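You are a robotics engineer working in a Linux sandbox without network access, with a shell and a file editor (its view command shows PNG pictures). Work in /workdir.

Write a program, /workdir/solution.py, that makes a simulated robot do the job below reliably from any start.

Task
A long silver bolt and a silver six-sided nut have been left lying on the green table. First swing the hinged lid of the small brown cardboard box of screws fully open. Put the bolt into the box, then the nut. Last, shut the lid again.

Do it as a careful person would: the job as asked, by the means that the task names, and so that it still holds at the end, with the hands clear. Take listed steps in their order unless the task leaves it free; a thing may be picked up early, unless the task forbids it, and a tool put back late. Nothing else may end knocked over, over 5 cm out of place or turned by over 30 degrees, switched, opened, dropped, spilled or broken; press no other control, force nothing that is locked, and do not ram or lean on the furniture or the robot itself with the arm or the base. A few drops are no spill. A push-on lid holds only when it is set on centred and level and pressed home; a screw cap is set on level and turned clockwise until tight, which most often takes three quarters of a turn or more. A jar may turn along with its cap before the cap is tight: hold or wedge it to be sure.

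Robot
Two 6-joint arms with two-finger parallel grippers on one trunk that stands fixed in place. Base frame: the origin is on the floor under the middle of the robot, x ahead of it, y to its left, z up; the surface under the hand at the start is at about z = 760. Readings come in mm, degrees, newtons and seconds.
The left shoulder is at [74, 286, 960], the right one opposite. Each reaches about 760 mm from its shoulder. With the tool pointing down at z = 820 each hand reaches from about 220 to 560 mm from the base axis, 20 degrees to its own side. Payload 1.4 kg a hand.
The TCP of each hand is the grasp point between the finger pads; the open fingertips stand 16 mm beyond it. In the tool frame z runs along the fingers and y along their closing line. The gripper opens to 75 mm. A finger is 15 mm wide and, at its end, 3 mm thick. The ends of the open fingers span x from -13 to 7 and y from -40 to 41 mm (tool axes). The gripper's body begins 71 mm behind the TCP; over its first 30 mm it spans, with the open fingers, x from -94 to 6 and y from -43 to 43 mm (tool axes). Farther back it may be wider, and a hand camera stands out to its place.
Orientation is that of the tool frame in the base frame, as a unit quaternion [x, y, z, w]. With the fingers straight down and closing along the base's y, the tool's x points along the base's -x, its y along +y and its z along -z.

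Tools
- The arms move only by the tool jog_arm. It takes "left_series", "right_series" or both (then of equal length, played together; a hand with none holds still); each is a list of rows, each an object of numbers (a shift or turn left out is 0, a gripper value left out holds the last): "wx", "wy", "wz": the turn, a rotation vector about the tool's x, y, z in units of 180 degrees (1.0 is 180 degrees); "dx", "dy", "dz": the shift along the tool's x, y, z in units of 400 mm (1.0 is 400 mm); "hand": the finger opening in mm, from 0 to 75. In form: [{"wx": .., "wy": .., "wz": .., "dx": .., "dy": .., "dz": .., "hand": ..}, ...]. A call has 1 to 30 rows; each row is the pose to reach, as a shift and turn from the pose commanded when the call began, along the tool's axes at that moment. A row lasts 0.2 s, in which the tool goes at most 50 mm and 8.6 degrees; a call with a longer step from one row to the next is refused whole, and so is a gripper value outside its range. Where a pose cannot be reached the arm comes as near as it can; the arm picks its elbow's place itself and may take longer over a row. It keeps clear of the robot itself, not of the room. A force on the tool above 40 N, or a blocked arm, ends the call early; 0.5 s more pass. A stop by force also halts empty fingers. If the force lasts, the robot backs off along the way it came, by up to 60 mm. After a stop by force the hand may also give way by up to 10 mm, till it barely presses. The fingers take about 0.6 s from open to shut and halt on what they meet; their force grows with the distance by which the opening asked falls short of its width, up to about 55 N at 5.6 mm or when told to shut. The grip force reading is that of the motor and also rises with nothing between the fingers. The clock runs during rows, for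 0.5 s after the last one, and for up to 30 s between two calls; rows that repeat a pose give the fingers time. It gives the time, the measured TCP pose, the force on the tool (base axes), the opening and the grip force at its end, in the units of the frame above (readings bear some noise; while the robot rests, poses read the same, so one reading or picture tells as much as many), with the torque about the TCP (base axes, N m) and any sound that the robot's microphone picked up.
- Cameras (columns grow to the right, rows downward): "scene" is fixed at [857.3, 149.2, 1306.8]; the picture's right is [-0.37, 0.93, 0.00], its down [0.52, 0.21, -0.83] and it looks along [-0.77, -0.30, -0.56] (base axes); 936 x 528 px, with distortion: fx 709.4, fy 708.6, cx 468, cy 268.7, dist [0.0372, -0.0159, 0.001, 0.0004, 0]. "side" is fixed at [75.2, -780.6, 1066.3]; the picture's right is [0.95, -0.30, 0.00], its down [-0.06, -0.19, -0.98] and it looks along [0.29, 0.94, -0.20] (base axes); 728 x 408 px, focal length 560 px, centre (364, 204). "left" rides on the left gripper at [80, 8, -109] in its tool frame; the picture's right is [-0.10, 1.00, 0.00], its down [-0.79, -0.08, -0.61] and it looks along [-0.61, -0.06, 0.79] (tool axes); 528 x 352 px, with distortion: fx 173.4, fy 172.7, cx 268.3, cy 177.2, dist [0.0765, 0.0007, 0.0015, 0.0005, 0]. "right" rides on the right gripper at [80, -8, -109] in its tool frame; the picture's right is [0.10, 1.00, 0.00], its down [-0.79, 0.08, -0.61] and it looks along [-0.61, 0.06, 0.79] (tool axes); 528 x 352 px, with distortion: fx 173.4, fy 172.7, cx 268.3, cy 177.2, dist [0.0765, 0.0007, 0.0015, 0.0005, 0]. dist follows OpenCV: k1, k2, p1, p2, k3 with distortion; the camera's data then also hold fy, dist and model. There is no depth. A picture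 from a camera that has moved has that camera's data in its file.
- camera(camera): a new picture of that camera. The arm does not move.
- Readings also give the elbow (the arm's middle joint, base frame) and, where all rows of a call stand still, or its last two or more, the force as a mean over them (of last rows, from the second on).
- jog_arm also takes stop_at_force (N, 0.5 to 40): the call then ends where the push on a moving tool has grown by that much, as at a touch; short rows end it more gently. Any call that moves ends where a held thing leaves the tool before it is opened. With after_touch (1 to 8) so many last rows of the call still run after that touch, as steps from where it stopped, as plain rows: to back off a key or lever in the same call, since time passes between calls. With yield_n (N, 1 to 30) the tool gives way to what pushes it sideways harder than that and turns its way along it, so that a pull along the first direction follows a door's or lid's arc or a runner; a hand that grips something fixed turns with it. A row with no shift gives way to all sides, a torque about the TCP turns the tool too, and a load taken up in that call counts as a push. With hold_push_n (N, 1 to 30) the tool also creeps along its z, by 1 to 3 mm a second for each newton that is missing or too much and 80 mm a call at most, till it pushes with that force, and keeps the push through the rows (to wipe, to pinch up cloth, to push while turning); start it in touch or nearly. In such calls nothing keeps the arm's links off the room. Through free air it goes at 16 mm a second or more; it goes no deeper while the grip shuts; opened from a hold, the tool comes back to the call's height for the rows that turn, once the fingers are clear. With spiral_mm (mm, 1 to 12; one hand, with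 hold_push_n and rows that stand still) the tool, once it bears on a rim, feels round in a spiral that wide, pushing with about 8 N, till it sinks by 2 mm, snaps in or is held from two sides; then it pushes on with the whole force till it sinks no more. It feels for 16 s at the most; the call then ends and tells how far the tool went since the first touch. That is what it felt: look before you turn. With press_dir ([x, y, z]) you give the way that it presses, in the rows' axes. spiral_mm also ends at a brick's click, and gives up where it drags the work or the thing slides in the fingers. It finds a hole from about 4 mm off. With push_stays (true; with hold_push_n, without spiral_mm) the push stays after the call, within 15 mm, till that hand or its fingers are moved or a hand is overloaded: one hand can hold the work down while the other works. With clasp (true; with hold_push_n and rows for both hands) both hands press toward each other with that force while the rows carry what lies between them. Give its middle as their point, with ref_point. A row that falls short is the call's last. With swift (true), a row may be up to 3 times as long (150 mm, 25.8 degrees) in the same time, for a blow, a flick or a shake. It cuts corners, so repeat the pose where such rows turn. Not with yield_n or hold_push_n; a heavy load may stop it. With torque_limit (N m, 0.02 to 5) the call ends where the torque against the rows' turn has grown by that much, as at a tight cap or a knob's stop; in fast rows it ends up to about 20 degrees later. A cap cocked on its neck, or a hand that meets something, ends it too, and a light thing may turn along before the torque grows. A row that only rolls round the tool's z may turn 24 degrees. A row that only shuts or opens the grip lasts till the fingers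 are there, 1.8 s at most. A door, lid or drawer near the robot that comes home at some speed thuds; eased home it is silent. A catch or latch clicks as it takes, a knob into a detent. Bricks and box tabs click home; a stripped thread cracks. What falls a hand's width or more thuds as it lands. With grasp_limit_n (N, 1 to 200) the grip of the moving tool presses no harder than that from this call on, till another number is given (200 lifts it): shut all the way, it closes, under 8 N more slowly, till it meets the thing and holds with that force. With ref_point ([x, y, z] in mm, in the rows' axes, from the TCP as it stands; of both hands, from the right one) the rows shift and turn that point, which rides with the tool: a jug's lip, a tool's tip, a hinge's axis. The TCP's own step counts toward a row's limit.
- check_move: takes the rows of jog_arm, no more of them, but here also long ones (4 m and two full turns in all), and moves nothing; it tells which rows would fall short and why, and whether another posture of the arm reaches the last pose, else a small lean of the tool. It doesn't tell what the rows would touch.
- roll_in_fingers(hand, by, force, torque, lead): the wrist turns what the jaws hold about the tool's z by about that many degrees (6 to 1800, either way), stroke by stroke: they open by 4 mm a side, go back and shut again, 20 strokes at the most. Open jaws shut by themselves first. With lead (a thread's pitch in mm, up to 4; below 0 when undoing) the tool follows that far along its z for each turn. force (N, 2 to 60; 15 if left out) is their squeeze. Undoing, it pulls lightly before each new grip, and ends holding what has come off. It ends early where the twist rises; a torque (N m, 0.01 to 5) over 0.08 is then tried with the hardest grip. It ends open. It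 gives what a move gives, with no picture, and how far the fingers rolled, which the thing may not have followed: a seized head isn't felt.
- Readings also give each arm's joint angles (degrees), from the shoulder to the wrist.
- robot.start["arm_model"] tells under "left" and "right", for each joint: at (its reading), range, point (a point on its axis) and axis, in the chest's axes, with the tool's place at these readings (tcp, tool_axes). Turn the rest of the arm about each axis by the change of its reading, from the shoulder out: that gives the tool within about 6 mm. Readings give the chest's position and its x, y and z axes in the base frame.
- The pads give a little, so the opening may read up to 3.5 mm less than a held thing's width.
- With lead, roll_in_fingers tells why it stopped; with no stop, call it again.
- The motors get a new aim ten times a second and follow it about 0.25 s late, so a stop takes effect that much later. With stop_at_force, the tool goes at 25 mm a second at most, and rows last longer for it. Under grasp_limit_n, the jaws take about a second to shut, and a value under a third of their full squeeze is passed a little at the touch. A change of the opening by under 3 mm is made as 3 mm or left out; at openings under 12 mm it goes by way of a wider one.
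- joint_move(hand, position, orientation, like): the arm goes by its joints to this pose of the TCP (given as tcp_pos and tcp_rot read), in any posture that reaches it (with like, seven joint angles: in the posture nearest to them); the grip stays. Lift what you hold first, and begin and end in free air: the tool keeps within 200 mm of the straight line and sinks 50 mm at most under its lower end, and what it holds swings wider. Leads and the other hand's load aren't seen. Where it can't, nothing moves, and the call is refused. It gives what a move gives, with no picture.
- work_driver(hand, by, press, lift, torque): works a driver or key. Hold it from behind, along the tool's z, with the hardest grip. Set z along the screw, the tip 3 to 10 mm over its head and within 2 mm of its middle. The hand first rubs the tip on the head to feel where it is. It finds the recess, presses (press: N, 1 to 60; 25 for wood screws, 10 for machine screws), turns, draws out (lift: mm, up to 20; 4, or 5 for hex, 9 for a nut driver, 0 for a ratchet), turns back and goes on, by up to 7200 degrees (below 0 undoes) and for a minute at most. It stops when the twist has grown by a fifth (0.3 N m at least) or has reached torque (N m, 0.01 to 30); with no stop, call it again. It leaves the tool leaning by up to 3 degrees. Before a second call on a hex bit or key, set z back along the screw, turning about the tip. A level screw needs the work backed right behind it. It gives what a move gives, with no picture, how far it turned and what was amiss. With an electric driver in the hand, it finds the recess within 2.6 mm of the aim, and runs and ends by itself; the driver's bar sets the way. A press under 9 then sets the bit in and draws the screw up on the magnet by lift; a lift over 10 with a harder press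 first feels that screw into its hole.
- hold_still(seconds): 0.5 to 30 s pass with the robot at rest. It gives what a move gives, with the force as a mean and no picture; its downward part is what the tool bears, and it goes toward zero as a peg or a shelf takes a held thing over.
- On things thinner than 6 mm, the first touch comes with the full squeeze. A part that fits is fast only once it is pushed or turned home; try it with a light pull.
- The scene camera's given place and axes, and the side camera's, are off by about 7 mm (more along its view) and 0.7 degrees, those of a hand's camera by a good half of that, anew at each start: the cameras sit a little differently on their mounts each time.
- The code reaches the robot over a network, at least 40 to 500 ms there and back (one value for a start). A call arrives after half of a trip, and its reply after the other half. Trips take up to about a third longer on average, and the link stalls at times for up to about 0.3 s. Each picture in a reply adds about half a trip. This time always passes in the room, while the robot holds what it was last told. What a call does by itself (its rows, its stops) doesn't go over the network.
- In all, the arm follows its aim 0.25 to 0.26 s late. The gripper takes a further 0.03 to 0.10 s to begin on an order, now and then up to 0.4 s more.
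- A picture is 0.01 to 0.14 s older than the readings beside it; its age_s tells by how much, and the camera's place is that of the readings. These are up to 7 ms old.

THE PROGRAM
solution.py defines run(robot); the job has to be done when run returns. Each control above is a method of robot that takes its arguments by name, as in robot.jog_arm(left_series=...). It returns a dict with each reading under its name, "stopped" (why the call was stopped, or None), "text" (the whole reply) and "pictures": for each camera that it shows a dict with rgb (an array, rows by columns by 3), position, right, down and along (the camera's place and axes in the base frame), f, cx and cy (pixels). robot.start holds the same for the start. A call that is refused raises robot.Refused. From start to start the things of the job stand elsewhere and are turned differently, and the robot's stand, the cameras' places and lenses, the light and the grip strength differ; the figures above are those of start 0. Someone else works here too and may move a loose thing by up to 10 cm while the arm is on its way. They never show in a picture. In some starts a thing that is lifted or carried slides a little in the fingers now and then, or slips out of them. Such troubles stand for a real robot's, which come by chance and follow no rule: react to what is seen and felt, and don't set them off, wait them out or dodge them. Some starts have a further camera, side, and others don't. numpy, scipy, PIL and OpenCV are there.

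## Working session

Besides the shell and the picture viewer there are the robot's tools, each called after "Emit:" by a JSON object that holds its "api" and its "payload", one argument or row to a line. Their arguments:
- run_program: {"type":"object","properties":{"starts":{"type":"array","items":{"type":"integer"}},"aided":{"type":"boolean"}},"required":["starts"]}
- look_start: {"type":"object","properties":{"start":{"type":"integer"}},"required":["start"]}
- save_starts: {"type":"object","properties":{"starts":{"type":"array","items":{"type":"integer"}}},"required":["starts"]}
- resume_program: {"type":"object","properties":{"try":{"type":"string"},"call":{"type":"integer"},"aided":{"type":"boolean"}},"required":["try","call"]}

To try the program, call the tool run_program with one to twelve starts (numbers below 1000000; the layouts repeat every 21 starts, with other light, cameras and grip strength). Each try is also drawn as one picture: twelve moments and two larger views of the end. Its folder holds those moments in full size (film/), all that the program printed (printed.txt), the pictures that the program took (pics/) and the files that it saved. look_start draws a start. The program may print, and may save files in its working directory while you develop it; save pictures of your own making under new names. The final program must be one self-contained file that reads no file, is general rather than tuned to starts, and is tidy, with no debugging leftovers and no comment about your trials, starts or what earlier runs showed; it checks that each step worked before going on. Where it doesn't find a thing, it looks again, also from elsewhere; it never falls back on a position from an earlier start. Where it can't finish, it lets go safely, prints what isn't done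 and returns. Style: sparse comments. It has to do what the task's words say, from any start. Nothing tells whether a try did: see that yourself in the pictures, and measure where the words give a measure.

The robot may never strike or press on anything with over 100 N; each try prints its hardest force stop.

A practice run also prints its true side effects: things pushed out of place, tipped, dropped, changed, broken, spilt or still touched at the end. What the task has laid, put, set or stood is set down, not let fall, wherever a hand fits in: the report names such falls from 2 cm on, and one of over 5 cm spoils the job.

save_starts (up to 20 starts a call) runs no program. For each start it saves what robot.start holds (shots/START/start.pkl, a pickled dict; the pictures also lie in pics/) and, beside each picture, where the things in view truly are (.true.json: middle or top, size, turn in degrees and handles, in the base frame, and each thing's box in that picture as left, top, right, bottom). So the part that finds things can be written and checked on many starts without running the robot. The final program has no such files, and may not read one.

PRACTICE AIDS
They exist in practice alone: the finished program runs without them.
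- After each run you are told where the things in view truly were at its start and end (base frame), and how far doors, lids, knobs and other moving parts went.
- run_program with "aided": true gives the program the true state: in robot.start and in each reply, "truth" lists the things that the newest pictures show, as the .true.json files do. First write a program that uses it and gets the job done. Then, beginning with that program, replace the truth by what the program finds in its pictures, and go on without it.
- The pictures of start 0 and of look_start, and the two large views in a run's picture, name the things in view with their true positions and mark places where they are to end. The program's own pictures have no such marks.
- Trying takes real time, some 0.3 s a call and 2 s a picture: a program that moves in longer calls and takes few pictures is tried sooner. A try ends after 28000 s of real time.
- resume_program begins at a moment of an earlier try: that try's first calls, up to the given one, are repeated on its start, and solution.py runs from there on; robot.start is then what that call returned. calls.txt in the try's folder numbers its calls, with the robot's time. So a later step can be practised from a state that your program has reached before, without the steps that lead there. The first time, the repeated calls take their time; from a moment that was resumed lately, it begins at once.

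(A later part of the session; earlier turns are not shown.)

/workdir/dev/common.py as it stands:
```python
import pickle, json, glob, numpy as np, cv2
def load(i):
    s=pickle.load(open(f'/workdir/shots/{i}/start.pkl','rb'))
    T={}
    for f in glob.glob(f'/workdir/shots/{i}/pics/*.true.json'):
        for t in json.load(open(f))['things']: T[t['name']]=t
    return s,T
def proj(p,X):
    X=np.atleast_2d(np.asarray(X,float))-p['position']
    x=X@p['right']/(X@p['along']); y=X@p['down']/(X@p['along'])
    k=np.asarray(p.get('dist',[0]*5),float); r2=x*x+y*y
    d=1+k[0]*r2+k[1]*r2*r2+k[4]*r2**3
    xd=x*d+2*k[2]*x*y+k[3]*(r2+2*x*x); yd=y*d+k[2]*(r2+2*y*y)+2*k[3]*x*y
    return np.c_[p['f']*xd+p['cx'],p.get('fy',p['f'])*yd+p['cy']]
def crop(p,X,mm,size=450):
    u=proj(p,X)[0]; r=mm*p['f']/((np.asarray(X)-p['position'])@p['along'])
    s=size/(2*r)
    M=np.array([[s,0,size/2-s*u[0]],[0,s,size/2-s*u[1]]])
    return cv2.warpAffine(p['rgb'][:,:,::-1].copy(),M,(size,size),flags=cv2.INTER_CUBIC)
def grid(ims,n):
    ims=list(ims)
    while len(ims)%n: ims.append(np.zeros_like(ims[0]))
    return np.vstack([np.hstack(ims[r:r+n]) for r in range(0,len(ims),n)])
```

```bash
cd /workdir/dev; cat p3_view.py p4_parts.py; cat dbg.py tr.sh pics.py base.py
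```

```text
class View:
    """A picture, its colour classes and its camera's pose."""

    def __init__(self, name, picture, belief, arm=None):
        self.name, self.belief, self.arm = name, belief, arm
        self.rgb = picture["rgb"].astype(np.float32)
        self.given = np.array(picture["position"], float), self.axes_of(picture)
        self.focal = np.array([picture["f"], picture.get("fy", picture["f"])])
        self.centre = np.array([picture["cx"], picture["cy"]])
        self.dist = np.array(picture.get("dist", np.zeros(5)), float)
        self.smooth = cv2.GaussianBlur(self.rgb, (0, 0), 0.8)
        r, g, b = np.moveaxis(self.smooth + 4, 2, 0)
        self.brown = ramp(1 - b / g, 0.09, 0.15) * ramp(b / g, 0.42, 0.52) * ramp(r / g, 0.9, 0.99) * ramp(r / g, 1.55, 1.42)
        self.green = ramp(g / np.maximum(r, b), 1.04, 1.12)
        self.hidden = np.zeros(g.shape, np.float32)
        self.unknowns = [name + " camera"]
        if arm:
            self.q, self.opening = arm.q, arm.opening
            self.unknowns += [name + " joints", name + " play"]
            self.mask_hand()
        elif self.unknowns[0] not in belief.index:
            belief.add(self.unknowns[0], [7, 7, 7, 0.6, 0.6, 0.6])

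    @staticmethod
    def axes_of(picture):
        return Rotation.from_matrix([picture["right"], picture["down"], picture["along"]]).as_matrix()

    def pose(self, x=None):
        if self.arm:
            (p, R), (eye, axes) = self.arm.pose(self.q, x), self.arm.mount(x)
            return p + R @ eye, axes @ R.T
        error = self.belief.get(self.name + " camera", x)
        return self.given[0] + error[:3], self.given[1] @ turn(error[3:]).T

    def pose_to_box(self, x=None):
        (eye, axes), (origin, R) = self.pose(x), self.belief.box(x)
        return (eye - origin) @ R, axes @ R

    def pixels(self, points, pose):
        local = (points - pose[0]) @ pose[1].T
        depth = np.maximum(local[..., 2], 0.2 * norm(local) + 1e-6)
        x, y = local[..., 0] / depth, local[..., 1] / depth
        k1, k2, p1, p2, _ = self.dist
        r2 = x * x + y * y
        radial = 1 + np.minimum(r2, 4) * (k1 + k2 * np.minimum(r2, 4))
        bent = [x * radial + 2 * p1 * x * y + p2 * (r2 + 2 * x * x), y * radial + p1 * (r2 + 2 * y * y) + 2 * p2 * x * y]
        return np.stack(bent, -1) * self.focal + self.centre

    def ground(self, u, height):
        """Where the rays through pixels meet the plane at this height over the table."""
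        flat = cv2.undistortPoints(((u - self.centre) / self.focal).reshape(-1, 1, 2), np.eye(3), self.dist)
        eye, axes = self.pose()
        rays = np.c_[flat[:, 0], np.ones(len(flat))] @ axes
        return eye + rays * (TABLE + height - eye[2]) / np.minimum(rays[:, 2:], -1e-3)

    def visible(self, u):
        inside = (u > 3).all(-1) & (u < np.array(self.green.shape[::-1]) - 4).all(-1)
        return inside & (sample(self.hidden, u) < 0.5)

    def fill(self, shapes, pose):
        mask = np.zeros(self.green.shape, np.uint8)
        for shape in shapes:
            corners = np.rint(np.clip(self.pixels(shape, pose), -2000, 2000) * 16).astype(np.int32)
            cv2.fillConvexPoly(mask, cv2.convexHull(corners), 1, shift=4)
        return mask

    def mask_hand(self, spare=4):
        shapes = [block_corners(*block) for block in HAND_BLOCKS]
        for side in (1, -1):
            rings = [[[x, side * (self.opening / 2 + y), z] for x in (front, 8) for y in (0, thick)]
                     for z, front, thick in FINGER_SLICES]
            shapes += [np.array(a + b) for a, b in zip(rings, rings[1:])]
        mask = self.fill(shapes, self.arm.mount())
        self.hidden = cv2.dilate(mask, np.ones((2 * spare + 1,) * 2, np.uint8)).astype(np.float32)

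    def box_mask(self, x=None, angle=None):
        quads = box_quads(self.belief.lid(x) if angle is None else angle)
        return self.fill(np.concatenate([quads, (quads + np.roll(quads, 1, 1)) / 2], 1), self.pose_to_box(x))

    def normals(self, points, directions, pose):
        u = self.pixels(points, pose)
        along = self.pixels(points + 0.05 * directions, pose) - u
        return u, along[:, ::-1] * [-1, 1] / (norm(along)[:, None] + 1e-9)


def find_edges(u, normal, reach, contrast):
    """Search along each normal for the strongest edge; gives its pixel and its strength.

    contrast(inner, before, after, outer) gives the size of the step and how far it is of the right kind.
    """
    steps = np.arange(-reach, reach + 0.1, 0.5)
    line = u[:, None] + steps[:, None] * normal[:, None]
    size, kind = contrast(*(line + d * normal[:, None] for d in (-2.5, -0.7, 0.7, 2.5)))
    score = size * kind * np.exp(-0.3 * (steps / reach) ** 2)
    rows, window = np.arange(len(u)), np.arange(-2, 3)
    best = np.clip(score.argmax(1), 2, len(steps) - 3)
    near = size[rows[:, None], best[:, None] + window] ** 3 + 1e-9
    offset = steps[best] + 0.5 * (near @ window) / near.sum(1)
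    return u + offset[:, None] * normal, score[rows, best]


def fit_fingers(view):
    """Learn how the hand camera sits on its mount, from the fingers' outlines."""
    arm, belief = view.arm, view.belief
    points, directions = [], []
    for side in (1, -1):
        outline = FINGER_OUTLINE * [1, side, 1] + [0, side * view.opening / 2, 0]
        for a, b, n in zip(outline, outline[1:], (9, 12, 2, 2, 12)):
            points += [a + (i + 0.5) / n * (b - a) for i in range(n)]
            directions += [side * (b - a) / norm(b - a)] * n
    points, directions = np.array(points), np.array(directions)
    dark = ramp(view.smooth[..., 1], 140, 110)
    finger = (1 - view.green) * (1 - view.brown) * dark
    chroma = view.smooth @ np.float32([-0.5, 1, -0.5])

    def contrast(inner, before, after, outer):
        size = np.maximum(sample(chroma, after) - sample(chroma, before), 0)
        return size, sample(finger, inner) * sample(view.green * dark, outer)

    def match(x, reach):
        u, normal = view.normals(points, directions, arm.mount(x))
        found, score = find_edges(u, normal, reach, contrast)
        return lambda x: ((view.pixels(points, arm.mount(x)) - found) * normal).sum(1), ramp(score, 1, 3)

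    name = arm.side + " camera"
    i = belief.index[name][:3]
    shifts = np.mgrid[-12:13:1.5, -12:13:1.5, -12:13:1.5].reshape(3, -1).T
    normal = view.normals(points, directions, arm.mount())[1]
    u = view.pixels(points - shifts[:, None], arm.mount())
    score = (sample(finger, u - 1.5 * normal) - sample(finger, u + 1.5 * normal)).sum(1)
    score -= 0.3 * (shifts @ np.linalg.inv(belief.P[np.ix_(i, i)]) * shifts).sum(1)
    start = belief.x.copy()
    start[i] += shifts[score.argmax()]
    x, P = belief.fit([name], match, (3, 2, 2), start)
    miss, weight = match(x, 2)
    good = (weight * (abs(miss(x)) < 0.8)).mean()
    if good > 0.2:
        belief.x, belief.P = x, P
        view.mask_hand()
    return good


def match_box(view, x, reach):
    belief = view.belief
    angle, pose = belief.lid(x), view.pose_to_box(x)
    quads, eye = box_quads(angle), pose[0]
    points, directions = box_edges(angle)
    shown = first_hit(quads, eye, points) > 1 - 2.5 / norm(points - eye)
    points, directions = points[shown], directions[shown]
    u, normal = view.normals(points, directions, pose)
    across = np.cross(directions, points - eye)
    across *= (2 * np.sign(((view.pixels(points + across / 500, pose) - u) * normal).sum(1)) / norm(across))[:, None]
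    ahead, behind = (np.isfinite(first_hit(quads, eye, points + d)) for d in (across, -across))
    normal[ahead & ~behind] *= -1
    outline = ahead != behind
    lid = points[:, 2] > BOX[2] + 0.1

    def contrast(inner, before, after, outer):
        size = norm(np.sqrt(sample(view.rgb, after)) - np.sqrt(sample(view.rgb, before)))
        beyond = sample(view.brown, outer)
        return size, sample(view.brown, inner) * np.where(outline[:, None], 1 - beyond, beyond)

    found, score = find_edges(u, normal, reach, contrast)
    shown = view.visible(found)

    def miss(x):
        swung = (points - HINGE) @ rot("y", belief.lid(x) - angle).T + HINGE
        moved = np.where(lid[:, None], swung, points)
        return ((view.pixels(moved, view.pose_to_box(x)) - found) * normal).sum(1)

    return miss, ramp(score, 0.4, 1.2) * shown * np.where(outline, 1, 0.5), outline & shown


def cover(view, mask, reach):
    """The shift in pixels at which a mask covers the most cardboard, and how much that is."""
    left, top, w, h = cv2.boundingRect(mask)
    if w == 0:
        return np.zeros(2), 0.0
    gain = np.pad((1.4 * view.brown - 0.4 - 0.6 * view.green) * (1 - view.hidden), reach)
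    sums = cv2.matchTemplate(gain[top:top + h + 2 * reach, left:left + w + 2 * reach],
                             mask[top:top + h, left:left + w].astype(np.float32), cv2.TM_CCORR)
    _, best, _, where = cv2.minMaxLoc(sums)
    return np.array(where, float) - reach, best


def pixel_reach(view, names, point):
    """How far from its expected pixel a point of the box may show."""
    belief = view.belief
    i = np.concatenate([belief.index[name] for name in names])
    at = view.pixels(point, view.pose_to_box())
    J = np.array([view.pixels(point, view.pose_to_box(belief.x + 0.01 * e)) - at for e in np.eye(len(belief.x))[i]]) / 0.01
    return int(np.clip(4 + 3 * np.sqrt(np.diag(J.T @ belief.P[np.ix_(i, i)] @ J).max()), 6, 60))


def fit_box(view):
    """Refine the belief on the box's edges. Returns the share of its outline found."""
    belief = view.belief
    names = view.unknowns + ["box", "lid"]
    middle = np.array([0, 0, BOX[2] / 2])
    shift, _ = cover(view, view.box_mask(), pixel_reach(view, names, middle))
    at = view.pixels(middle, view.pose_to_box()) + shift

    def match_middle(x, reach):
        return lambda x: view.pixels(middle, view.pose_to_box(x)) - at, np.full(2, 0.2)

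    start, _ = belief.fit(names, match_middle, [1e3])
    x, P = belief.fit(names, lambda x, reach: match_box(view, x, reach)[:2], (9, 7, 5, 3, 2, 2), start)
    miss, weight, outline = match_box(view, x, 2)
    good = ((abs(miss(x)) < 1) & (weight > 0.3))[outline].sum() / max(outline.sum(), 50)
    if good > 0.7 and belief.surprise(x) < 60:
        belief.x, belief.P = x, P
        return good
    return 0.0


def search_box(view, yaws, angles):
    """Look for the box among all cardboard-coloured patches of a picture."""
    belief = view.belief
    saved = belief.x.copy(), belief.P.copy()
    patches = cv2.morphologyEx((view.brown * (1 - view.hidden) > 0.5).astype(np.uint8), cv2.MORPH_OPEN, np.ones((3, 3), np.uint8))
    _, _, stats, centres = cv2.connectedComponentsWithStats(patches)
    options = []
    for area, spot in zip(stats[1:, cv2.CC_STAT_AREA], view.ground(centres, 35)[1:]):
        size = area * (norm(spot - view.pose()[0]) / view.focal[0]) ** 2
        if size < 2000 or not (180 < spot[0] < 720 and abs(spot[1]) < 520):
            continue
        for yaw, angle in product(yaws, angles):
            belief.reset("box", [*spot[:2], yaw], [30, 30, 10])
            mask = view.box_mask(angle=angle)
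            covered = cover(view, mask, 25)[1]
            options.append((covered / max(mask.sum(), area) - abs(yaw) / 1e4, spot, yaw, angle))
    for _, spot, yaw, angle in sorted(options, key=lambda o: -o[0])[:4]:
        belief.reset("box", [*spot[:2], yaw], [30, 30, 10])
        belief.reset("lid", angle, 8.0 if len(angles) > 1 else 2.0)
        if fit_box(view):
            return True
    belief.x, belief.P = saved
    return False


def track_box(views, angles):
    """Bring box and lid up to date, trying the given lid angles. Returns whether the box was seen."""
    belief = views[0].belief
    belief.loosen("box", [1.0, 1.0, 0.5])
    saved = belief.x.copy(), belief.P.copy()
    covered = [sum(cover(view, view.box_mask(angle=angle), 6)[1] for view in views) for angle in angles]
    best = 0.0, saved
    for k in np.argsort(covered)[::-1][:2]:
        belief.x, belief.P = saved[0].copy(), saved[1].copy()
        belief.reset("lid", angles[k], 6.0 if len(angles) > 1 else 2.0)
        fits = [fit_box(view) for view in views]
        if max(fits) > 0.8 and sum(fits) > best[0]:
            best = sum(fits), (belief.x, belief.P)
    belief.x, belief.P = best[1]
    return best[0] > 0


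def find_box(views, yaws, angles):
    for view in views:
        if search_box(view, yaws, angles):
            for other in views:
                fit_box(other)
            return True
    return False


def find_parts(view):
    """Bolts and nuts: silver patches of the right size that lie by themselves on the green table."""
    r, g, b = np.moveaxis(view.smooth + 1, 2, 0)
    grey = (r + b) / 2
    box = cv2.dilate(view.box_mask(), np.ones((3, 3), np.uint8)) > 0
    seen = ~box & (view.hidden < 0.5)
    seen[:3] = seen[-3:] = seen[:, :3] = seen[:, -3:] = False
    count, labels, stats, _ = cv2.connectedComponentsWithStats(((grey - 0.72 * g > 6) & seen).astype(np.uint8))
    found = []
    for label, (left, top, w, h, area) in enumerate(stats[1:], 1):
        if not 15 < area < 6000:
            continue
        near = np.s_[max(top - 7, 0):top + h + 7, max(left - 7, 0):left + w + 7]
        gap = distance_transform_edt(labels[near] != label)
        ring = (gap > 2) & (gap < 6)
        table = ring & seen[near]
        if table.sum() < 0.3 * ring.sum() or (table | ring & box[near]).sum() < 0.6 * ring.sum():
            continue
        red, green, blue = view.smooth[near][(gap == 0) & (g[near] >= np.percentile(g[near][gap == 0], 60))].mean(0)
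        if (view.green[near][table].mean() < 0.75 or green > 0.56 * (red + blue) or not 0.75 < blue / red < 1.25
                or green < 1.5 * np.median(g[near][table])):
            continue
        dim, bright = np.median(grey[near][table]), (red + blue) / 2
        weight = ramp((grey[near] - dim) / (bright - dim), 0.2, 0.7) * ramp(g[near] / grey[near], 1.3, 1.15)
        weight *= (gap < 1.5) & seen[near]
        rows, columns = np.nonzero(weight)
        if len(rows) < 10:
            continue
        pixels = np.c_[columns + near[1].start, rows + near[0].start]
        cut = ((weight > 0.3) & (distance_transform_edt(seen[near]) < 1.5)).sum() if not seen[near].all() else 0
        found += measure_patch(view, pixels, weight[rows, columns], cut < 3)
    return found


def measure_patch(view, pixels, weight, whole):
    found = []
    for part in (BOLT, NUT):
        points, beside, below = (view.ground(pixels + step, part.top)[:, :2] for step in ([0, 0], [1, 0], [0, 1]))
        (ax, ay), (bx, by) = (beside - points).T, (below - points).T
        areas = abs(ax * by - ay * bx)
        mass = weight * areas
        centre = mass @ points / mass.sum()
        if not (230 < centre[0] < 640 and abs(centre[1]) < 450):
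            continue
        spread, axes = np.linalg.eigh(np.cov(points.T, aweights=mass))
        width, length = np.sqrt(12 * np.maximum(spread, 0))
        slack = 1.5 * np.sqrt(areas.mean())
        if part is BOLT and (46 if whole else 25) < length < 66 + 3 * slack and 5 < width < 14 + 3 * slack:
            axis = axes[:, 1]
            along = ((points - centre) @ axis)[weight > 0.3]
            centre += axis * (along.min() + along.max()) / 2
            yaw = np.degrees(np.arctan2(axis[1], axis[0]))
        elif part is NUT and 12 < length < 22 + 3 * slack and 6 < width:
            z = (points - centre) @ [1, 1j]
            yaw = np.angle(mass @ z ** 6, deg=True) / 6
        else:
            continue
        found.append(Sighting(part, np.append(centre, TABLE), yaw, whole, min(1.0, 2.0 / slack) * (1.0 if whole else 0.3)))
    return found


def likeliest(sightings, part):
    """The best sighting of the place that most pictures agree on."""
    mine = [s for s in sightings if s.part is part]
    return max(mine, default=None, key=lambda s: s.weight + sum(t.weight for t in mine if norm(t.centre - s.centre) < 30))


def find_in_box(view, part):
    """Where along the box a part lies, or None. The screws are too thin to fill its shape."""
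    x, y = np.mgrid[-46:47, -66:67].astype(np.float32)
    u = view.pixels(np.stack([x, y, np.full_like(x, 13)], -1), view.pose_to_box())
    floor = (abs(x) < BOX[0] - 1) & (abs(y) < BOX[1] - 1) & view.visible(u)
    if floor.sum() < 4000:
        return None
    blue = sample(view.rgb[..., 2], u)
    dim, bright = np.percentile(blue[floor], [30, 96])
    silver = (ramp((blue - dim) / (bright - dim + 1), 0.2, 0.6) * floor).astype(np.float32)
    x, y = np.mgrid[-30:31, -30:31]
    if part is BOLT:
        frames = [(x * np.cos(a) + y * np.sin(a), y * np.cos(a) - x * np.sin(a)) for a in np.radians(np.arange(0, 180, 5))]
        shapes = [((abs(s) < 24) & (abs(t) < 3.5), (abs(s) < 20) & (abs(abs(t) - 8) < 1.5)) for s, t in frames]
    else:
        r = np.hypot(x, y)
        shapes = [(abs(r - 6) < 1.3, r < 2.5)]
    score = np.max([cv2.filter2D(silver, -1, solid / solid.sum() - 0.3 * empty / empty.sum()) for solid, empty in shapes], 0)
    view.score = score.max()
    return score.max(0).argmax() - 66.0 if score.max() > 0.7 else None


import pickle, time, functools
np.set_printoptions(precision=1, suppress=True, linewidth=200)
LOG, TRACE, STATE = [], open('trace.txt', 'w'), dict(depth=0, truth={}, t=0.0, calls=0)
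def note(*a): print('%5.1f #%d ' % (STATE['t'], STATE['calls']) + '  ' * STATE['depth'] + ' '.join(str(x) for x in a), file=TRACE, flush=True)
def brief(x):
    if isinstance(x, Move):
        f = np.degrees(np.arctan2(-x.R[1, 0], -x.R[0, 0]))
        return 'Move(%.1f %s yaw %.0f pitch %s roll %.0f end %s)' % (x.cost, x.arm.side, f, x.pitch, np.degrees(np.arcsin(x.R[2, 1])), np.array(x.way[-1]))
    if isinstance(x, Sighting): return '%s%s yaw %.0f%s' % (x.part.name, x.centre[:2], x.yaw, '' if x.whole else ' cut')
    if isinstance(x, Part): return x.name
    if isinstance(x, Arm): return x.side
    if isinstance(x, View): return x.name
    if isinstance(x, (list, tuple)) and len(x) < 8: return '[' + ','.join(brief(y) for y in x) + ']'
    if isinstance(x, (float, np.floating)): return '%.2f' % x
    if isinstance(x, np.ndarray) and x.size > 6 or callable(x) or 'dict_values' in str(type(x)) or isinstance(x, (list, Room)): return '.'
    return str(x)
def traced(owner, name, enter=False, extra=None):
    f = getattr(owner, name) if owner else globals()[name]
    def g(*a, **k):
        args = ' '.join(brief(x) for x in a[bool(owner):])
        if enter: note('>', name, args); STATE['depth'] += 1
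        t = time.process_time()
        try: r = f(*a, **k)
        finally: STATE['depth'] -= enter
        note('<' if enter else '-', name, '' if enter else args, '=', brief(r), extra(*a, **k) if extra else '', '(%.1fs)' % (time.process_time() - t) if time.process_time() - t > 1.5 and not enter else '')
        return r
    setattr(owner, name, g) if owner else globals().__setitem__(name, g)
def boxstate(j, *a, **k):
    T = STATE['truth']
    return 'box %s lid %.1f' % (j.belief.get('box'), j.belief.lid()) + (' true %s %s' % (T.get('box of screws', {}).get('centre'), T.get('screw box lid', {}).get('now')) if T else '')
for n in ('survey', 'lift_lid', 'lower_lid', 'pick', 'carry_to_box', 'shift_part', 'let_go', 'set_down'): traced(Job, n, True)
for n in ('spot', 'grasp_for_box', 'grasp_for_shift', 'travel', 'seen_in_box'): traced(Job, n)
traced(Job, 'look', extra=boxstate)
traced(Job, 'take_stock', extra=lambda j, v: ' '.join(brief(s) for s in j.room.parts.values()))
traced(Arm, 'go', extra=lambda arm, p, R, in_tool=TIP, **k: 'err %s w %.1f' % (arm.point(in_tool) - p, arm.opening))
traced(Arm, 'set_grip', extra=lambda arm, *a, **k: 'w %.1f' % arm.opening)
for n in ('plan_opening', 'plan_shutting', 'find_box'): traced(None, n)
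traced(None, 'find_in_box', extra=lambda v, p: 'score %.2f' % getattr(v, 'score', -1))
class Spy:
    def __init__(self, robot): self.robot, self.start, self.Refused = robot, robot.start, robot.Refused
    def __getattr__(self, name):
        def f(**k):
            r = getattr(self.robot, name)(**k)
            STATE['calls'] += 1; STATE['t'] = r.get('t', STATE['t'])
            for t in r.get('truth', []):
                if 'centre' in t: STATE['truth'][t['name']] = t
            for t in r.get('truth', []):
                if 'M5' in t['name']:
                    S = STATE.setdefault('screws', {}); b = np.array(STATE['truth']['box of screws']['centre'])
                    c = np.array(t['centre']) - b; key = (round((c[0] + 24) / 16), round(c[1] / 34))
                    STATE['worst'] = max(STATE.get('worst', 0), abs(wrap(t['yaw'] + 11, 180)))
            if r.get('stopped'): note('STOPPED', r['stopped'])
            if 'sound' in r.get('text', '').lower() or 'heard' in r.get('text', '').lower(): note('SOUND', [l for l in r['text'].split('\n') if 'sound' in l.lower() or 'heard' in l.lower()])
            return r
        return f
_view = Job.view
def view(self, name, picture=None):
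    picture = picture or self.robot.camera(camera=name)['pictures'][name]
    v = _view(self, name, picture); B = self.belief
    LOG.append(dict(tag=STATE['calls'], name=name, pic=picture, x=B.x.copy(), P=B.P.copy(), index=dict(B.index), q={k: a.q for k, a in self.arms.items()}, w={k: a.opening for k, a in self.arms.items()}, truth=dict(STATE['truth'])))
    return v
Job.view = view
_run = run
def run(robot):
    try: _run(Spy(robot))
    finally: note('END worst screw', STATE.get('worst'), [(n[6:], t['centre'], t['yaw'], t['tilt']) for n, t in STATE['truth'].items() if 'spare' in n]); pickle.dump([robot.start] + LOG, open('log.pkl', 'wb'))
#!/bin/bash
# short digest of runs: tr.sh 009
for d in /workdir/runs/$1_start*; do echo "== $d: $(tail -1 $d/printed.txt | cut -c1-150)"; grep 'SOUND\|STOP\|< pick\|find_in_box\|END\|find_box\|> let_go\|> shift\|travel.*False\|spot.*= None\|look.*= None\|> lift\|> lower\|< carry.*False' $d/trace.txt | sed 's/  */ /g; s/ end \[[^]]*\]//; s/range(-180, 180, 15)//' | cut -c1-130; done
import sys,pickle,cv2,numpy as np
from common import grid
L=pickle.load(open(f'/workdir/runs/{sys.argv[1]}/log.pkl','rb'))[1:]
ims=[]
for t in sys.argv[2:]:
    e=[e for e in L if e['tag']==int(t)][0]; im=cv2.resize(e['pic']['rgb'][:,:,::-1],(720,480),interpolation=cv2.INTER_CUBIC)
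    cv2.putText(im,t+' '+e['name'],(5,20),0,.7,(0,255,255),2); ims.append(im)
cv2.imwrite('/tmp/a.png',grid(ims,2))
from common import *
import time,os
for f in('p1_geom','p2_arm','p3_view','p4_parts','p5_plan'):
    if os.path.exists('/workdir/dev/'+f+'.py'): exec(open('/workdir/dev/'+f+'.py').read())
np.set_printoptions(precision=1,suppress=True,linewidth=200)
class Rb: pass
def setup(i):
    s,T=load(i); rb=Rb(); rb.start=s
    B=Belief(); B.add('box',[1,1,1]); B.add('lid',[1]); arms={k:Arm(rb,k,B) for k in SIDES}
    V={k:View(k,p,B,arms.get(k)) for k,p in s['pictures'].items()}
    for k in SIDES: fit_fingers(V[k])
    search_box(V['scene'],range(-180,180,15),[0]); [fit_box(V[k]) for k in('side','left','right')]
    return s,T,B,arms,V
def replay(path):
    L=pickle.load(open(path,'rb')); rb=Rb(); rb.start=L[0]
    for e in L[1:]:
        B=Belief(); arms={k:Arm(rb,k,B) for k in SIDES}
        B.x,B.P,B.index=e['x'].copy(),e['P'].copy(),dict(e['index'])
        for k,a in arms.items(): a.q=e['q'][k]; a.opening=e['w'][k]
        yield e,B,arms,View(e['name'],e['pic'],B,arms.get(e['name']))
def heightmap(room,T={}):
    room.to_clutter(np.zeros((1,3)))
    h=((room.clutter<0)*np.arange(1,41)).max(-1)*8
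    im=cv2.applyColorMap((h).clip(0,255).astype(np.uint8),cv2.COLORMAP_JET); im[h==0]=0; im[room.free[:,:,0]&(h==0)]=(40,70,40)
    for n in('box of screws','spare nut','spare bolt','thickness gauge','small steel-top scale'):
        if n in T and 'centre' in T[n]: c=((np.array(T[n]['centre'])-room.CORNER)/8).round().astype(int); im[c[0],c[1]]=255
    return cv2.resize(im[::-1,::-1],None,fx=4,fy=4,interpolation=0)
```

```bash
cd /workdir; ls runs; ls runs/009_start12; cat runs/009_start12/trace.txt | tail -40; cat runs/009_start12/printed.txt | tail
```

```text
003_start0
004_start0
004_start11
004_start12
004_start2
005_start4
006_start0
006_start1
006_start14
006_start19
006_start20
006_start3
006_start5
006_start7
007_start4
008_start19
008_start9
009_start11
009_start12
009_start16
009_start19
009_start6
009_start8
calls.txt
film
film.png
log.pkl
pics
printed.txt
solution.py
trace.txt
  0.0 #0 - find_box [scene,right,left,side] range(-180, 180, 15) [0] = True  
  0.0 #0 - take_stock [scene,right,left,side] = None bolt[442.7 108.3] yaw -149 nut[ 451.9 -126. ] yaw 11 
  0.0 #0 > survey 
  3.2 #1   - travel left [ -7.1 -22.3 127.8  45.7  79.8 -12. ] 75.00 = True  
  5.5 #2   - travel right [ -7.5 -22.6 126.8  48.3  81.5 -16.3] 75.00 = True  
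  5.5 #6   - look scene side right left = [scene,side,right,left] box [378.8 -45.8   0.1] lid 0.6 true [380.0, -50.0, 785.0] -0.0 
  5.5 #6   - take_stock [scene,side,right,left] = None bolt[440.9 109.4] yaw -148 nut[ 450.6 -124.6] yaw 13 
  5.5 #6 < survey  = None  
  5.5 #6 - grasp_for_box bolt = Move(3.1 left yaw -148 pitch 0 roll 0 end [446.  112.6 760. ])  
  5.5 #6 - grasp_for_box nut = Move(7.1 right yaw -77 pitch 0 roll 8 end [ 450.6 -124.6  761.1])  
  5.5 #6 > lift_lid 
  5.5 #6   - plan_opening . . 0.61 = Move(-0.5 right yaw 90 pitch 0 roll -55 end [442.7 -45.7 869.8])  
 15.0 #7   - travel right [ 65.7  25.8 128.9  -2.  138.4 -39. ] 75.00 = True  
 15.0 #9   - look right scene = [right,scene] box [378.5 -46.9   0.2] lid 0.4 true [380.0, -50.0, 785.0] -0.0 
 17.6 #11   - go [326.5 -47.  796. ] . [ 1.5 37.5 16. ] = None err [-0.  -0.1 -0.7] w 75.0 
 17.6 #13   - look right scene = [right,scene] box [378.9 -47.1   0.2] lid 0.5 true [380.0, -50.0, 785.0] -0.0 
 19.7 #14   - go [341.9 -47.1 798. ] . [ 1.5 37.5 16. ] = None err [-0.3  0.3 -1.1] w 75.0 
 23.0 #17   - look right scene = [right,scene] box [379.6 -46.4   0.2] lid 37.7 true [380.0, -50.0, 785.0] 48.4 
 27.1 #20   - look right scene = [right,scene] box [379.6 -46.7   0.1] lid 100.1 true [380.0, -50.0, 785.0] 101.0 
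 29.9 #21   - go [445.7 -48.3 871.8] . [ 1.5 37.5 16. ] = None err [1.2 3.  1.6] w 75.0 
 29.9 #23   - look right scene = [right,scene] box [380.1 -46.6   0.1] lid 112.2 true [380.0, -50.0, 785.0] 115.0 
 31.5 #24   - go [449.3 -46.6 872.4] . [ 1.5 37.5 16. ] = None err [-1. -2. -2.] w 75.0 
 31.5 #26   - look right scene = [right,scene] box [380.3 -46.7  -0. ] lid 114.5 true [380.0, -50.0, 785.0] 116.0 
 33.9 #27 < lift_lid  = None  
 33.9 #27 > survey 
 38.8 #28   - travel right [ -8.4 -21.1 126.7  47.1  80.5 -17.1] 75.00 = True  
 38.8 #32   - look scene side right left = [scene,side,right,left] box [381.3 -47.1   0.1] lid 115.0 true [380.0, -50.0, 785.0] 116.0 
 38.8 #32   - take_stock [scene,side,right,left] = None bolt[443.1 108.1] yaw -148 nut[ 453.1 -125.7] yaw 13 
 38.8 #32 < survey  = None  
 38.8 #32 - grasp_for_box bolt = Move(3.2 left yaw -148 pitch 0 roll 0 end [448.2 111.3 760. ])  
 38.8 #32 > pick bolt .
 38.8 #32   - grasp_for_box bolt = Move(3.2 left yaw -148 pitch 0 roll 0 end [448.2 111.3 760. ])  
 49.5 #34   - travel left [  30.2   36.2   89.7   54.5   88.2 -114.2] 28.00 = True  
 49.5 #36   - look left scene = [left,scene] box [381.5 -47.3   0.1] lid 114.9 true [380.0, -50.0, 785.0] 116.0 
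 49.5 #36   - spot left bolt 140 = bolt[443.  104.6] yaw -152  
 49.5 #36 > let_go 
 49.5 #36 < let_go  = None  
 49.5 #36 END worst screw 7.0 [('bolt', [443.0, 107.0, 769.0], -153.0, 0), ('nut', [452.0, -131.0, 764.0], 129.0, 0)]
Not done: put in the bolt, put in the nut, shut the lid (a pose is out of reach).
```

```bash
cd /workdir; grep -v ' - go \|set_grip' runs/009_start6/trace.txt | sed 's/  */ /g; s/ true .*\] / T /' | cut -c1-150 | head -150
```

```text
 0.0 #0 - find_box [scene,right,left,side] range(-180, 180, 15) [0] = True 
 0.0 #0 - take_stock [scene,right,left,side] = None bolt[503.7 43.8] yaw 100 nut[ 459.8 -285.3] yaw 20 
 0.0 #0 > survey 
 3.4 #1 - travel left [ -7. -22.7 127.2 43.4 79.4 -11.9] 75.00 = True 
 5.8 #2 - travel right [ -6.4 -22.9 127.2 44. 81.4 -14.2] 75.00 = True 
 5.8 #6 - look scene side right left = [scene,side,right,left] box [416.7 1.3 0.1] lid 0.5 T -0.0 
 5.8 #6 - take_stock [scene,side,right,left] = None bolt[497.1 46.6] yaw 100 nut[ 453.7 -282.7] yaw 20 
 5.8 #6 < survey = None 
 5.8 #6 - grasp_for_box bolt = None 
 5.8 #6 - grasp_for_shift bolt = Move(6.4 right yaw 100 pitch 15 roll -8 end [497.3 45.1 761.7]) 
 5.8 #6 > shift_part bolt
 5.8 #6 > pick bolt .
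 5.8 #6 - grasp_for_shift bolt = Move(6.4 right yaw 100 pitch 15 roll -8 end [497.3 45.1 761.7]) 
 13.5 #7 - travel right [ 38.6 62.8 38.8 60.3 81.2 -58.6] 28.00 = True 
 13.5 #9 - look right scene = [right,scene] box [415.1 0.8 0.2] lid 0.5 T -0.0 
 13.5 #9 - spot right bolt 140 = bolt[494.7 45.5] yaw 103 
 18.6 #14 - spot right bolt 12 = bolt[493.8 46.9] yaw 104 
 22.5 #19 - spot right bolt 12 = None 
 24.0 #20 < pick = None 
 24.0 #20 > survey 
 29.4 #21 - travel right [ -6.5 -21.7 126.1 42.5 81.9 -13.8] 75.00 = True 
 29.4 #25 - look scene side right left = [scene,side,right,left] box [414.8 0. 0.1] lid 0.6 T -0.0 
 29.4 #25 - take_stock [scene,side,right,left] = None nut[ 451.6 -283.8] yaw 20 bolt[495. 45.4] yaw 100 
 29.4 #25 < survey = None 
 29.4 #25 < shift_part = None 
 29.4 #25 - grasp_for_box bolt = None 
 29.4 #25 - grasp_for_shift bolt = Move(6.6 right yaw 100 pitch 15 roll -8 end [495.2 43.9 761.7]) 
 29.4 #25 > shift_part bolt
 29.4 #25 > pick bolt .
 29.4 #25 - grasp_for_shift bolt = Move(6.6 right yaw 100 pitch 15 roll -8 end [495.2 43.9 761.7]) 
 36.8 #26 - travel right [ 39.7 62.4 40.2 59.1 81.9 -57.5] 28.00 = True 
 36.8 #28 - look right scene = [right,scene] box [414.6 0.3 0.2] lid 0.5 T -0.0 
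 36.8 #28 - spot right bolt 140 = bolt[494.3 45. ] yaw 103 
 41.3 #33 - spot right bolt 12 = bolt[493.3 46.6] yaw 105 cut 
 44.8 #38 - spot right bolt 12 = None 
 46.3 #39 < pick = None 
 46.3 #39 > survey 
 51.6 #40 - travel right [ -6.5 -21.5 126. 42.5 82. -13.8] 75.00 = True 
 51.6 #44 - look scene side right left = [scene,side,right,left] box [414.5 -0.2 0. ] lid 0.6 T -0.0 
 51.6 #44 - take_stock [scene,side,right,left] = None nut[ 451.2 -284. ] yaw 20 bolt[494.6 45.3] yaw 100 
 51.6 #44 < survey = None 
 51.6 #44 < shift_part = None 
 51.6 #44 - grasp_for_box bolt = None 
 51.6 #44 - grasp_for_shift bolt = Move(6.6 right yaw 100 pitch 15 roll -8 end [494.8 43.8 761.7]) 
 51.6 #44 > shift_part bolt
 51.6 #44 > pick bolt .
 51.6 #44 - grasp_for_shift bolt = Move(6.6 right yaw 100 pitch 15 roll -8 end [494.8 43.8 761.7]) 
 59.2 #45 - travel right [ 39.8 62.4 40.4 59. 82. -57.5] 28.00 = True 
 59.2 #47 - look right scene = [right,scene] box [414.3 0. 0.2] lid 0.5 T -0.0 
 59.2 #47 - spot right bolt 140 = bolt[493.9 45.1] yaw 103 
 63.0 #51 - spot right bolt 12 = bolt[496. 44.3] yaw 103 
 65.6 #55 - spot right bolt 12 = None 
 67.1 #56 < pick = None 
 67.1 #56 > survey 
 72.4 #57 - travel right [ -6.4 -21.4 125.9 42.4 82. -13.8] 75.00 = True 
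 72.4 #61 - look scene side right left = [scene,side,right,left] box [414.1 -0.4 0. ] lid 0.6 T -0.0 
 72.4 #61 - take_stock [scene,side,right,left] = None nut[ 450.9 -284.1] yaw 20 bolt[494.3 45.2] yaw 100 
 72.4 #61 < survey = None 
 72.4 #61 < shift_part = None 
 72.4 #61 - grasp_for_box nut = Move(2.3 right yaw 80 pitch 15 roll 0 end [ 450.9 -284.1 761. ]) 
 72.4 #61 > lift_lid 
 72.4 #61 - plan_opening . . 0.63 = Move(-0.0 right yaw 90 pitch 0 roll -55 end [478. -0.4 869.8]) 
 79.1 #62 - travel right [ 64.7 34.3 114.1 -3.4 138.6 -39.1] 75.00 = True 
 79.1 #64 - look right scene = [right,scene] box [413.9 -0.9 0.1] lid 0.3 T -0.0 
 83.0 #70 - look right scene = [right,scene] box [414. -1. 0.1] lid 0.3 T -0.0 
 88.0 #74 - look right scene = [right,scene] box [414.1 -0.9 0.1] lid 24.8 T 48.4 
 88.0 #74 < lift_lid = None 
 88.0 #74 > survey 
 93.1 #75 - travel right [ -6.3 -22.3 126.8 42.5 82.9 -13.3] 75.00 = True 
 93.1 #79 - look scene side right left = [scene,side,right,left] box [414.4 -2. 0.1] lid 68.5 T 69.8 
 93.1 #79 - take_stock [scene,side,right,left] = None nut[ 451.2 -285.6] yaw 20 bolt[494.6 43.5] yaw 100 
 93.1 #79 < survey = None 
 93.1 #79 > lift_lid 
 93.1 #79 - plan_opening . . 68.51 = Move(-0.0 right yaw 90 pitch 0 roll -55 end [478.3 -1.9 869.8]) 
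 98.9 #80 - travel right [ 60.8 24.6 106.7 9.9 136.6 -43.6] 75.00 = True 
 98.9 #82 - look right scene = [right,scene] box [414.5 -2. 0.1] lid 68.6 T 69.8 
101.5 #86 - look right scene = [right,scene] box [414.6 -2.1 0. ] lid 68.6 T 69.8 
105.2 #90 - look right scene = [right,scene] box [414.7 -2.1 0.2] lid 103.5 T 103.7 
107.1 #93 - look right scene = [right,scene] box [414.6 -2.2 0.3] lid 113.3 T 113.4 
109.0 #94 < lift_lid = None 
109.0 #94 > survey 
113.6 #95 - travel right [ -6.5 -21.8 126.9 41.8 82.3 -13.2] 75.00 = True 
113.6 #99 - look scene side right left = [scene,side,right,left] box [414.7 -2.3 0.1] lid 113.2 T 113.4 
113.6 #99 - take_stock [scene,side,right,left] = None nut[ 451.7 -285.9] yaw 20 bolt[497. 40.] yaw 109 
113.6 #99 < survey = None 
113.6 #99 - grasp_for_box bolt = None 
113.6 #99 - grasp_for_shift bolt = None 
113.6 #99 > lower_lid 
113.6 #99 - plan_shutting . . 113.20 = Move(2.0 left yaw -93 pitch 15 roll 10 end [388.7 -2.4 810. ]) 
119.7 #100 - travel left [ 35.4 46.4 54. 58.4 80.9 -50.3] 75.00 = True 
119.7 #102 - look left scene = [left,scene] box [412. 1.1 0.4] lid 113.2 T 113.4 
131.8 #105 SOUND ['heard: thud']
132.9 #106 < lower_lid = None 
132.9 #106 > survey 
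137.2 #107 - travel left [ -8. -21.5 126.1 42.3 79. -11.9] 75.00 = True 
137.2 #111 - look scene side right left = [scene,side,right,left] box [412. 1.5 0.4] lid 0.5 T -0.0 
137.2 #111 - take_stock [scene,side,right,left] = None nut[ 450.2 -281.9] yaw 20 bolt[491.5 47.3] yaw 100 
137.2 #111 < survey = None 
137.2 #111 - grasp_for_box bolt = None 
137.2 #111 - grasp_for_shift bolt = Move(7.0 right yaw 100 pitch 15 roll -8 end [491.8 45.9 761.7]) 
137.2 #111 > shift_part bolt
137.2 #111 > pick bolt .
137.2 #111 - grasp_for_shift bolt = Move(7.0 right yaw 100 pitch 15 roll -8 end [491.8 45.9 761.7]) 
144.8 #112 - travel right [ 40. 61.7 42.3 57.3 82.1 -57.3] 28.00 = True 
144.8 #114 - look right scene = [right,scene] box [412. 1.6 0.6] lid 0.4 T -0.0 
144.8 #114 - spot right bolt 140 = bolt[491. 46.9] yaw 103 
147.8 #117 - spot right bolt 12 = bolt[492.6 46.1] yaw 103 
150.4 #121 - spot right bolt 12 = None 
152.0 #122 < pick = None 
152.0 #122 > survey 
157.8 #123 - travel right [ -6.6 -21.8 126.8 41.5 82.2 -13.6] 75.00 = True 
157.8 #127 - look scene side right left = [scene,side,right,left] box [412. 1.4 0.3] lid 0.6 T -0.0 
157.8 #127 - take_stock [scene,side,right,left] = None nut[ 450.2 -282. ] yaw 20 bolt[491.5 47.3] yaw 100 
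157.8 #127 < survey = None 
157.8 #127 < shift_part = None 
157.8 #127 - grasp_for_box bolt = None 
157.8 #127 - grasp_for_shift bolt = Move(7.1 right yaw 100 pitch 15 roll -8 end [491.7 45.8 761.7]) 
157.8 #127 > shift_part bolt
157.8 #127 > pick bolt .
157.8 #127 - grasp_for_shift bolt = Move(7.1 right yaw 100 pitch 15 roll -8 end [491.7 45.8 761.7]) 
165.8 #128 - travel right [ 40. 61.6 42.3 57.4 82.2 -57.3] 28.00 = True 
165.8 #130 - look right scene = [right,scene] box [411.9 1.5 0.5] lid 0.5 T -0.0 
165.8 #130 - spot right bolt 140 = bolt[491. 46.5] yaw 103 
168.8 #133 - spot right bolt 12 = bolt[492.3 46.4] yaw 103 
170.6 #136 - spot right bolt 12 = None 
172.1 #137 < pick = None 
172.1 #137 > survey 
177.5 #138 - travel right [ -6.7 -21.8 126.8 41.4 82.3 -13.6] 75.00 = True 
177.5 #142 - look scene side right left = [scene,side,right,left] box [412.1 1.4 0.4] lid 0.7 T -0.0 
177.5 #142 - take_stock [scene,side,right,left] = None nut[ 450.1 -282.1] yaw 20 bolt[491.5 47.2] yaw 100 
177.5 #142 < survey = None 
177.5 #142 < shift_part = None 
177.5 #142 - grasp_for_box bolt = None 
177.5 #142 - grasp_for_shift bolt = Move(7.2 right yaw 100 pitch 15 roll -8 end [491.7 45.7 761.7]) 
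177.5 #142 > shift_part bolt
177.5 #142 > pick bolt .
177.5 #142 - grasp_for_shift bolt = Move(7.2 right yaw 100 pitch 15 roll -8 end [491.7 45.7 761.7]) 
185.4 #143 - travel right [ 40. 61.6 42.3 57.4 82.2 -57.3] 28.00 = True 
185.4 #145 - look right scene = [right,scene] box [411.9 1.4 0.5] lid 0.5 T -0.0 
185.4 #145 - spot right bolt 140 = bolt[491. 46.3] yaw 103 
189.9 #150 - spot right bolt 12 = bolt[492.7 47.1] yaw 103 cut 
193.6 #155 - spot right bolt 12 = None 
195.0 #156 < pick = None 
195.0 #156 > survey 
200.4 #157 - travel right [ -6.7 -21.8 126.8 41.5 82.3 -13.6] 75.00 = True 
200.4 #161 - look scene side right left = [scene,side,right,left] box [411.9 1.3 0.5] lid 0.7 T -0.0 
200.4 #161 - take_stock [scene,side,right,left] = None nut[ 450. -282.1] yaw 20 bolt[491.4 47.2] yaw 100 
200.4 #161 < survey = None 
200.4 #161 < shift_part = None 
200.4 #161 - grasp_for_box nut = Move(2.3 right yaw 80 pitch 15 roll 0 end [ 450. -282.1 761. ]) 
```

```bash
cd /workdir; grep -A14 '> lower_lid' runs/009_start19/trace.txt | cut -c1-200; grep -A14 '> lower_lid' runs/008_start9/trace.txt | cut -c1-200;  tail -12 runs/009_start19/calls.txt | cut -c1-200
```

```text
145.9 #94 > lower_lid 
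145.9 #94   - plan_shutting . . 117.67 = Move(6.1 left yaw -100 pitch 30 roll 18 end [402.9   2.4 810. ])  
153.5 #95   - travel left [ 32.8  34.8  82.   32.6  72.4 -58. ] 75.00 = True  
153.5 #97   - look left scene = [left,scene] box [429.    2.4   0.2] lid 117.9 true [430.0, 0.0, 785.0] 117.8 
156.8 #99   - go [529.7   2.9 894.6] . [ 7.  37.5 16. ] = None err [-0.2 -0.  -0.8] w 74.6 
167.9 #101   SOUND ['heard: thud']
169.3 #102 < lower_lid  = None  
169.3 #102 > survey 
174.0 #103   - travel left [ -7.4 -21.1 126.8  45.9  79.1 -15.7] 75.00 = True  
174.0 #107   - look scene side right left = [scene,side,right,left] box [429.2   2.3   0.2] lid 0.4 true [430.0, 0.0, 785.0] -0.0 
174.0 #107   - take_stock [scene,side,right,left] = None  
174.0 #107 < survey  = None  
174.0 #107 END worst screw 40.0 [('bolt', [429.0, 12.0, 770.0], -92.0, 0), ('nut', [429.0, -34.0, 771.0], -83.0, 5)]
110.4 #84 > lower_lid 
110.4 #84   - plan_shutting . dict_values([<<run_path>.Arm object at 0x7f07f375de80>, <<run_path>.Arm object at 0x7f08029e8b90>]) 113.14 = Move(2.0 left yaw -93 pitch 15 roll 10 end [388.8   0.4 810. 
115.8 #85   - travel left [ 39.6  45.8  55.3  57.9  86.2 -51. ] 75.00 = True  
115.8 #86   SCREWS 406,-34,765:-17 422,-34,765:-13 439,-35,765:-15 454,-33,765:-14 406,0,765:-7 417,2,765:-6 444,-3,765:-4 454,-2,765:-18 421,35,765:-9 439,34,765:-8 454,35,765:-8 [('bolt', [432.0, 16
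115.8 #87   - look left scene = [left,scene] box [414.6   0.5  -0.2] lid 113.9 true [430.0, 0.0, 785.0] 113.8 
117.2 #88   - go [508.4   0.1 899.5] . [ 7.  37.5 16. ] = None err [-0.4 -1.  -2.2] w 75.0 
123.5 #89   SCREWS 406,-34,765:-17 422,-34,765:-12 439,-35,765:-15 454,-33,765:-14 406,0,765:-7 417,2,765:-6 444,-3,765:-4 454,-2,765:-18 406,35,765:-17 421,35,765:-9 439,34,765:-8 [('bolt', [432.0, 1
127.9 #90   SCREWS 406,-34,765:-17 422,-34,765:-12 439,-35,765:-15 454,-33,765:-14 406,0,765:-7 417,2,765:-6 444,-3,765:-4 454,-2,765:-18 406,35,765:-17 421,35,765:-9 440,34,765:-8 [('bolt', [432.0, 1
129.1 #91 < lower_lid  = None  
129.1 #91 > survey 
132.6 #92   SCREWS 406,-34,765:-17 422,-34,765:-12 439,-35,765:-15 454,-33,765:-14 406,35,765:-17 421,35,765:-9 440,34,765:-8 454,35,765:-8 [('bolt', [432.0, 16.0, 770.0], 93.0, 0), ('nut', [430.0, -3
132.6 #92   - travel left [  0.2  -1.4 105.9  71.3  91.8 -34.8] 75.00 = True  
132.6 #96   - look scene side right left = [scene,side,right,left] box [414.6   0.4  -0.2] lid 0.2 true [430.0, 0.0, 785.0] -0.0 
132.6 #96   - take_stock [scene,side,right,left] = None  
132.6 #96 < survey  = None  
96 153.8 s camera
97 154.4 s camera
98 155.8 s jog_arm
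99 156.8 s jog_arm
100 163.2 s jog_arm
101 167.9 s jog_arm
102 169.3 s jog_arm
103 174.0 s jog_arm
104 174.3 s camera
105 174.9 s camera
106 175.4 s camera
107 175.9 s camera
```

```bash
cd /workdir/dev; python pics.py 009_start6 8 14 19 33 74 73 2>&1 | tail -3; grep -v ' - go \|set_grip' ../runs/009_start6/trace.txt | sed 's/  */ /g; s/ true .*\] / T /' | cut -c1-150 | awk -F'#' '{split($2,a," "); if (a[1]>=270 && a[1]<=330) print}'
```

```text
346.6 #270 - look left scene = [left,scene] box [413.2 3.4 0. ] lid 104.0 T 104.5 
348.6 #273 - look left scene = [left,scene] box [413.8 3.5 0.2] lid 113.3 T 114.1 
350.6 #274 < lift_lid = None 
350.6 #274 > survey 
355.2 #275 - travel left [ -7.8 -22. 127.1 41.5 79.3 -10.1] 75.00 = True 
355.2 #279 - look scene side right left = [scene,side,right,left] box [411.9 2.2 0.6] lid 113.6 T 114.1 
355.2 #279 - take_stock [scene,side,right,left] = None nut[ 448.8 -281.4] yaw 20 bolt[ 346. -143.9] yaw 59 
355.2 #279 < survey = None 
355.2 #279 - grasp_for_box bolt = Move(1.9 left yaw -121 pitch 0 roll 8 end [ 349.1 -138.7 760.7]) 
355.2 #279 > pick bolt .
355.2 #279 - grasp_for_box bolt = Move(1.9 left yaw -121 pitch 0 roll 8 end [ 349.1 -138.7 760.7]) 
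363.8 #280 - travel left [ 61.5 63.6 39.8 65.3 92.2 -54.5] 28.00 = True 
363.8 #284 - look left scene = [left,scene,side,right] box [411.8 1.9 0.6] lid 113.1 T 114.1 
363.8 #284 - spot left bolt 140 = bolt[ 339.4 -155.8] yaw 59 
363.8 #284 - grasp_for_box bolt = Move(2.7 left yaw -121 pitch 0 roll 8 end [ 342.4 -150.6 760.7]) 
366.8 #285 - travel left [ 62.8 68. 30.9 69.8 92.2 -53.2] 28.00 = True 
366.8 #289 - look left scene = [left,scene,side,right] box [411.8 1.9 0.6] lid 113.1 T 114.1 
366.8 #289 - spot left bolt 140 = bolt[ 338. -156.5] yaw 59 
372.3 #294 - spot left bolt 12 = bolt[ 338.6 -159.2] yaw 58 
375.7 #299 - spot left bolt 12 = bolt[ 341.3 -157.7] yaw 59 cut 
380.1 #302 < pick = Move(2.7 left yaw -121 pitch 0 roll 8 end [ 342.4 -150.6 760.7]) 
380.1 #302 > carry_to_box bolt Move(2.7 left yaw -121 pitch 0 roll 8 end [ 342.4 -150.6 760.7])
381.3 #303 - travel left [ 41.5 52.1 57.5 65.8 87.8 -42.9] 0 = False 
381.3 #307 - look left scene = [left,scene,side,right] box [411.8 2. 0.7] lid 113.6 T 114.1 
385.7 #308 - travel left [ 41.5 52. 57.6 65.8 87.8 -42.8] 0 = True 
385.7 #310 - look left scene = [left,scene] box [411.7 2. 0.6] lid 114.1 T 114.1 
385.7 #310 > set_down bolt Move(1.0 left yaw -89 pitch 0 roll 0 end [411.6 20. 769. ]) [-0.1 -0. 0. ]
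393.9 #315 < set_down = True 
393.9 #315 < carry_to_box = True 
395.0 #316 - travel left [ 43.9 59. 42.4 74. 87.7 -40.7] 34.00 = False 
395.0 #316 - seen_in_box bolt = False 
395.0 #316 > survey 
400.4 #317 - travel left [ -7.8 -22. 127. 41.4 79.5 -10.8] 75.00 = True 
400.4 #321 - look scene side right left = [scene,side,right,left] box [411.9 2.2 0.7] lid 113.7 T 114.2 
400.4 #321 - take_stock [scene,side,right,left] = None nut[ 448.8 -281.4] yaw 20 
400.4 #321 < survey = None 
407.0 #322 - travel left [ 43.8 59.1 42.4 73.8 88. -40.6] 34.00 = True 
407.0 #323 - look left = [left] box [411.6 1.2 0.5] lid 114.5 T 114.2 
407.0 #323 - find_in_box left bolt = 17.00 score 0.74 
407.0 #323 - seen_in_box bolt = True 
407.0 #323 - grasp_for_box nut = Move(1.1 right yaw 80 pitch 0 roll 0 end [ 448.8 -281.4 760. ]) 
407.0 #323 > pick nut .
407.0 #323 - grasp_for_box nut = Move(1.1 right yaw 80 pitch 0 roll 0 end [ 448.8 -281.4 760. ]) 
415.1 #324 - travel left [ -7.4 -21.9 127. 41.3 79.6 -10.9] 75.00 = True 
419.3 #325 - travel right [ 8.7 34.7 91.7 49.2 91.1 -70.7] 34.00 = True 
419.3 #329 - look right scene = [right,scene,side,left] box [411.9 2. 0.6] lid 113.1 T 114.2 
419.3 #329 - spot right nut 140 = nut[ 446.1 -282.4] yaw 20 
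```

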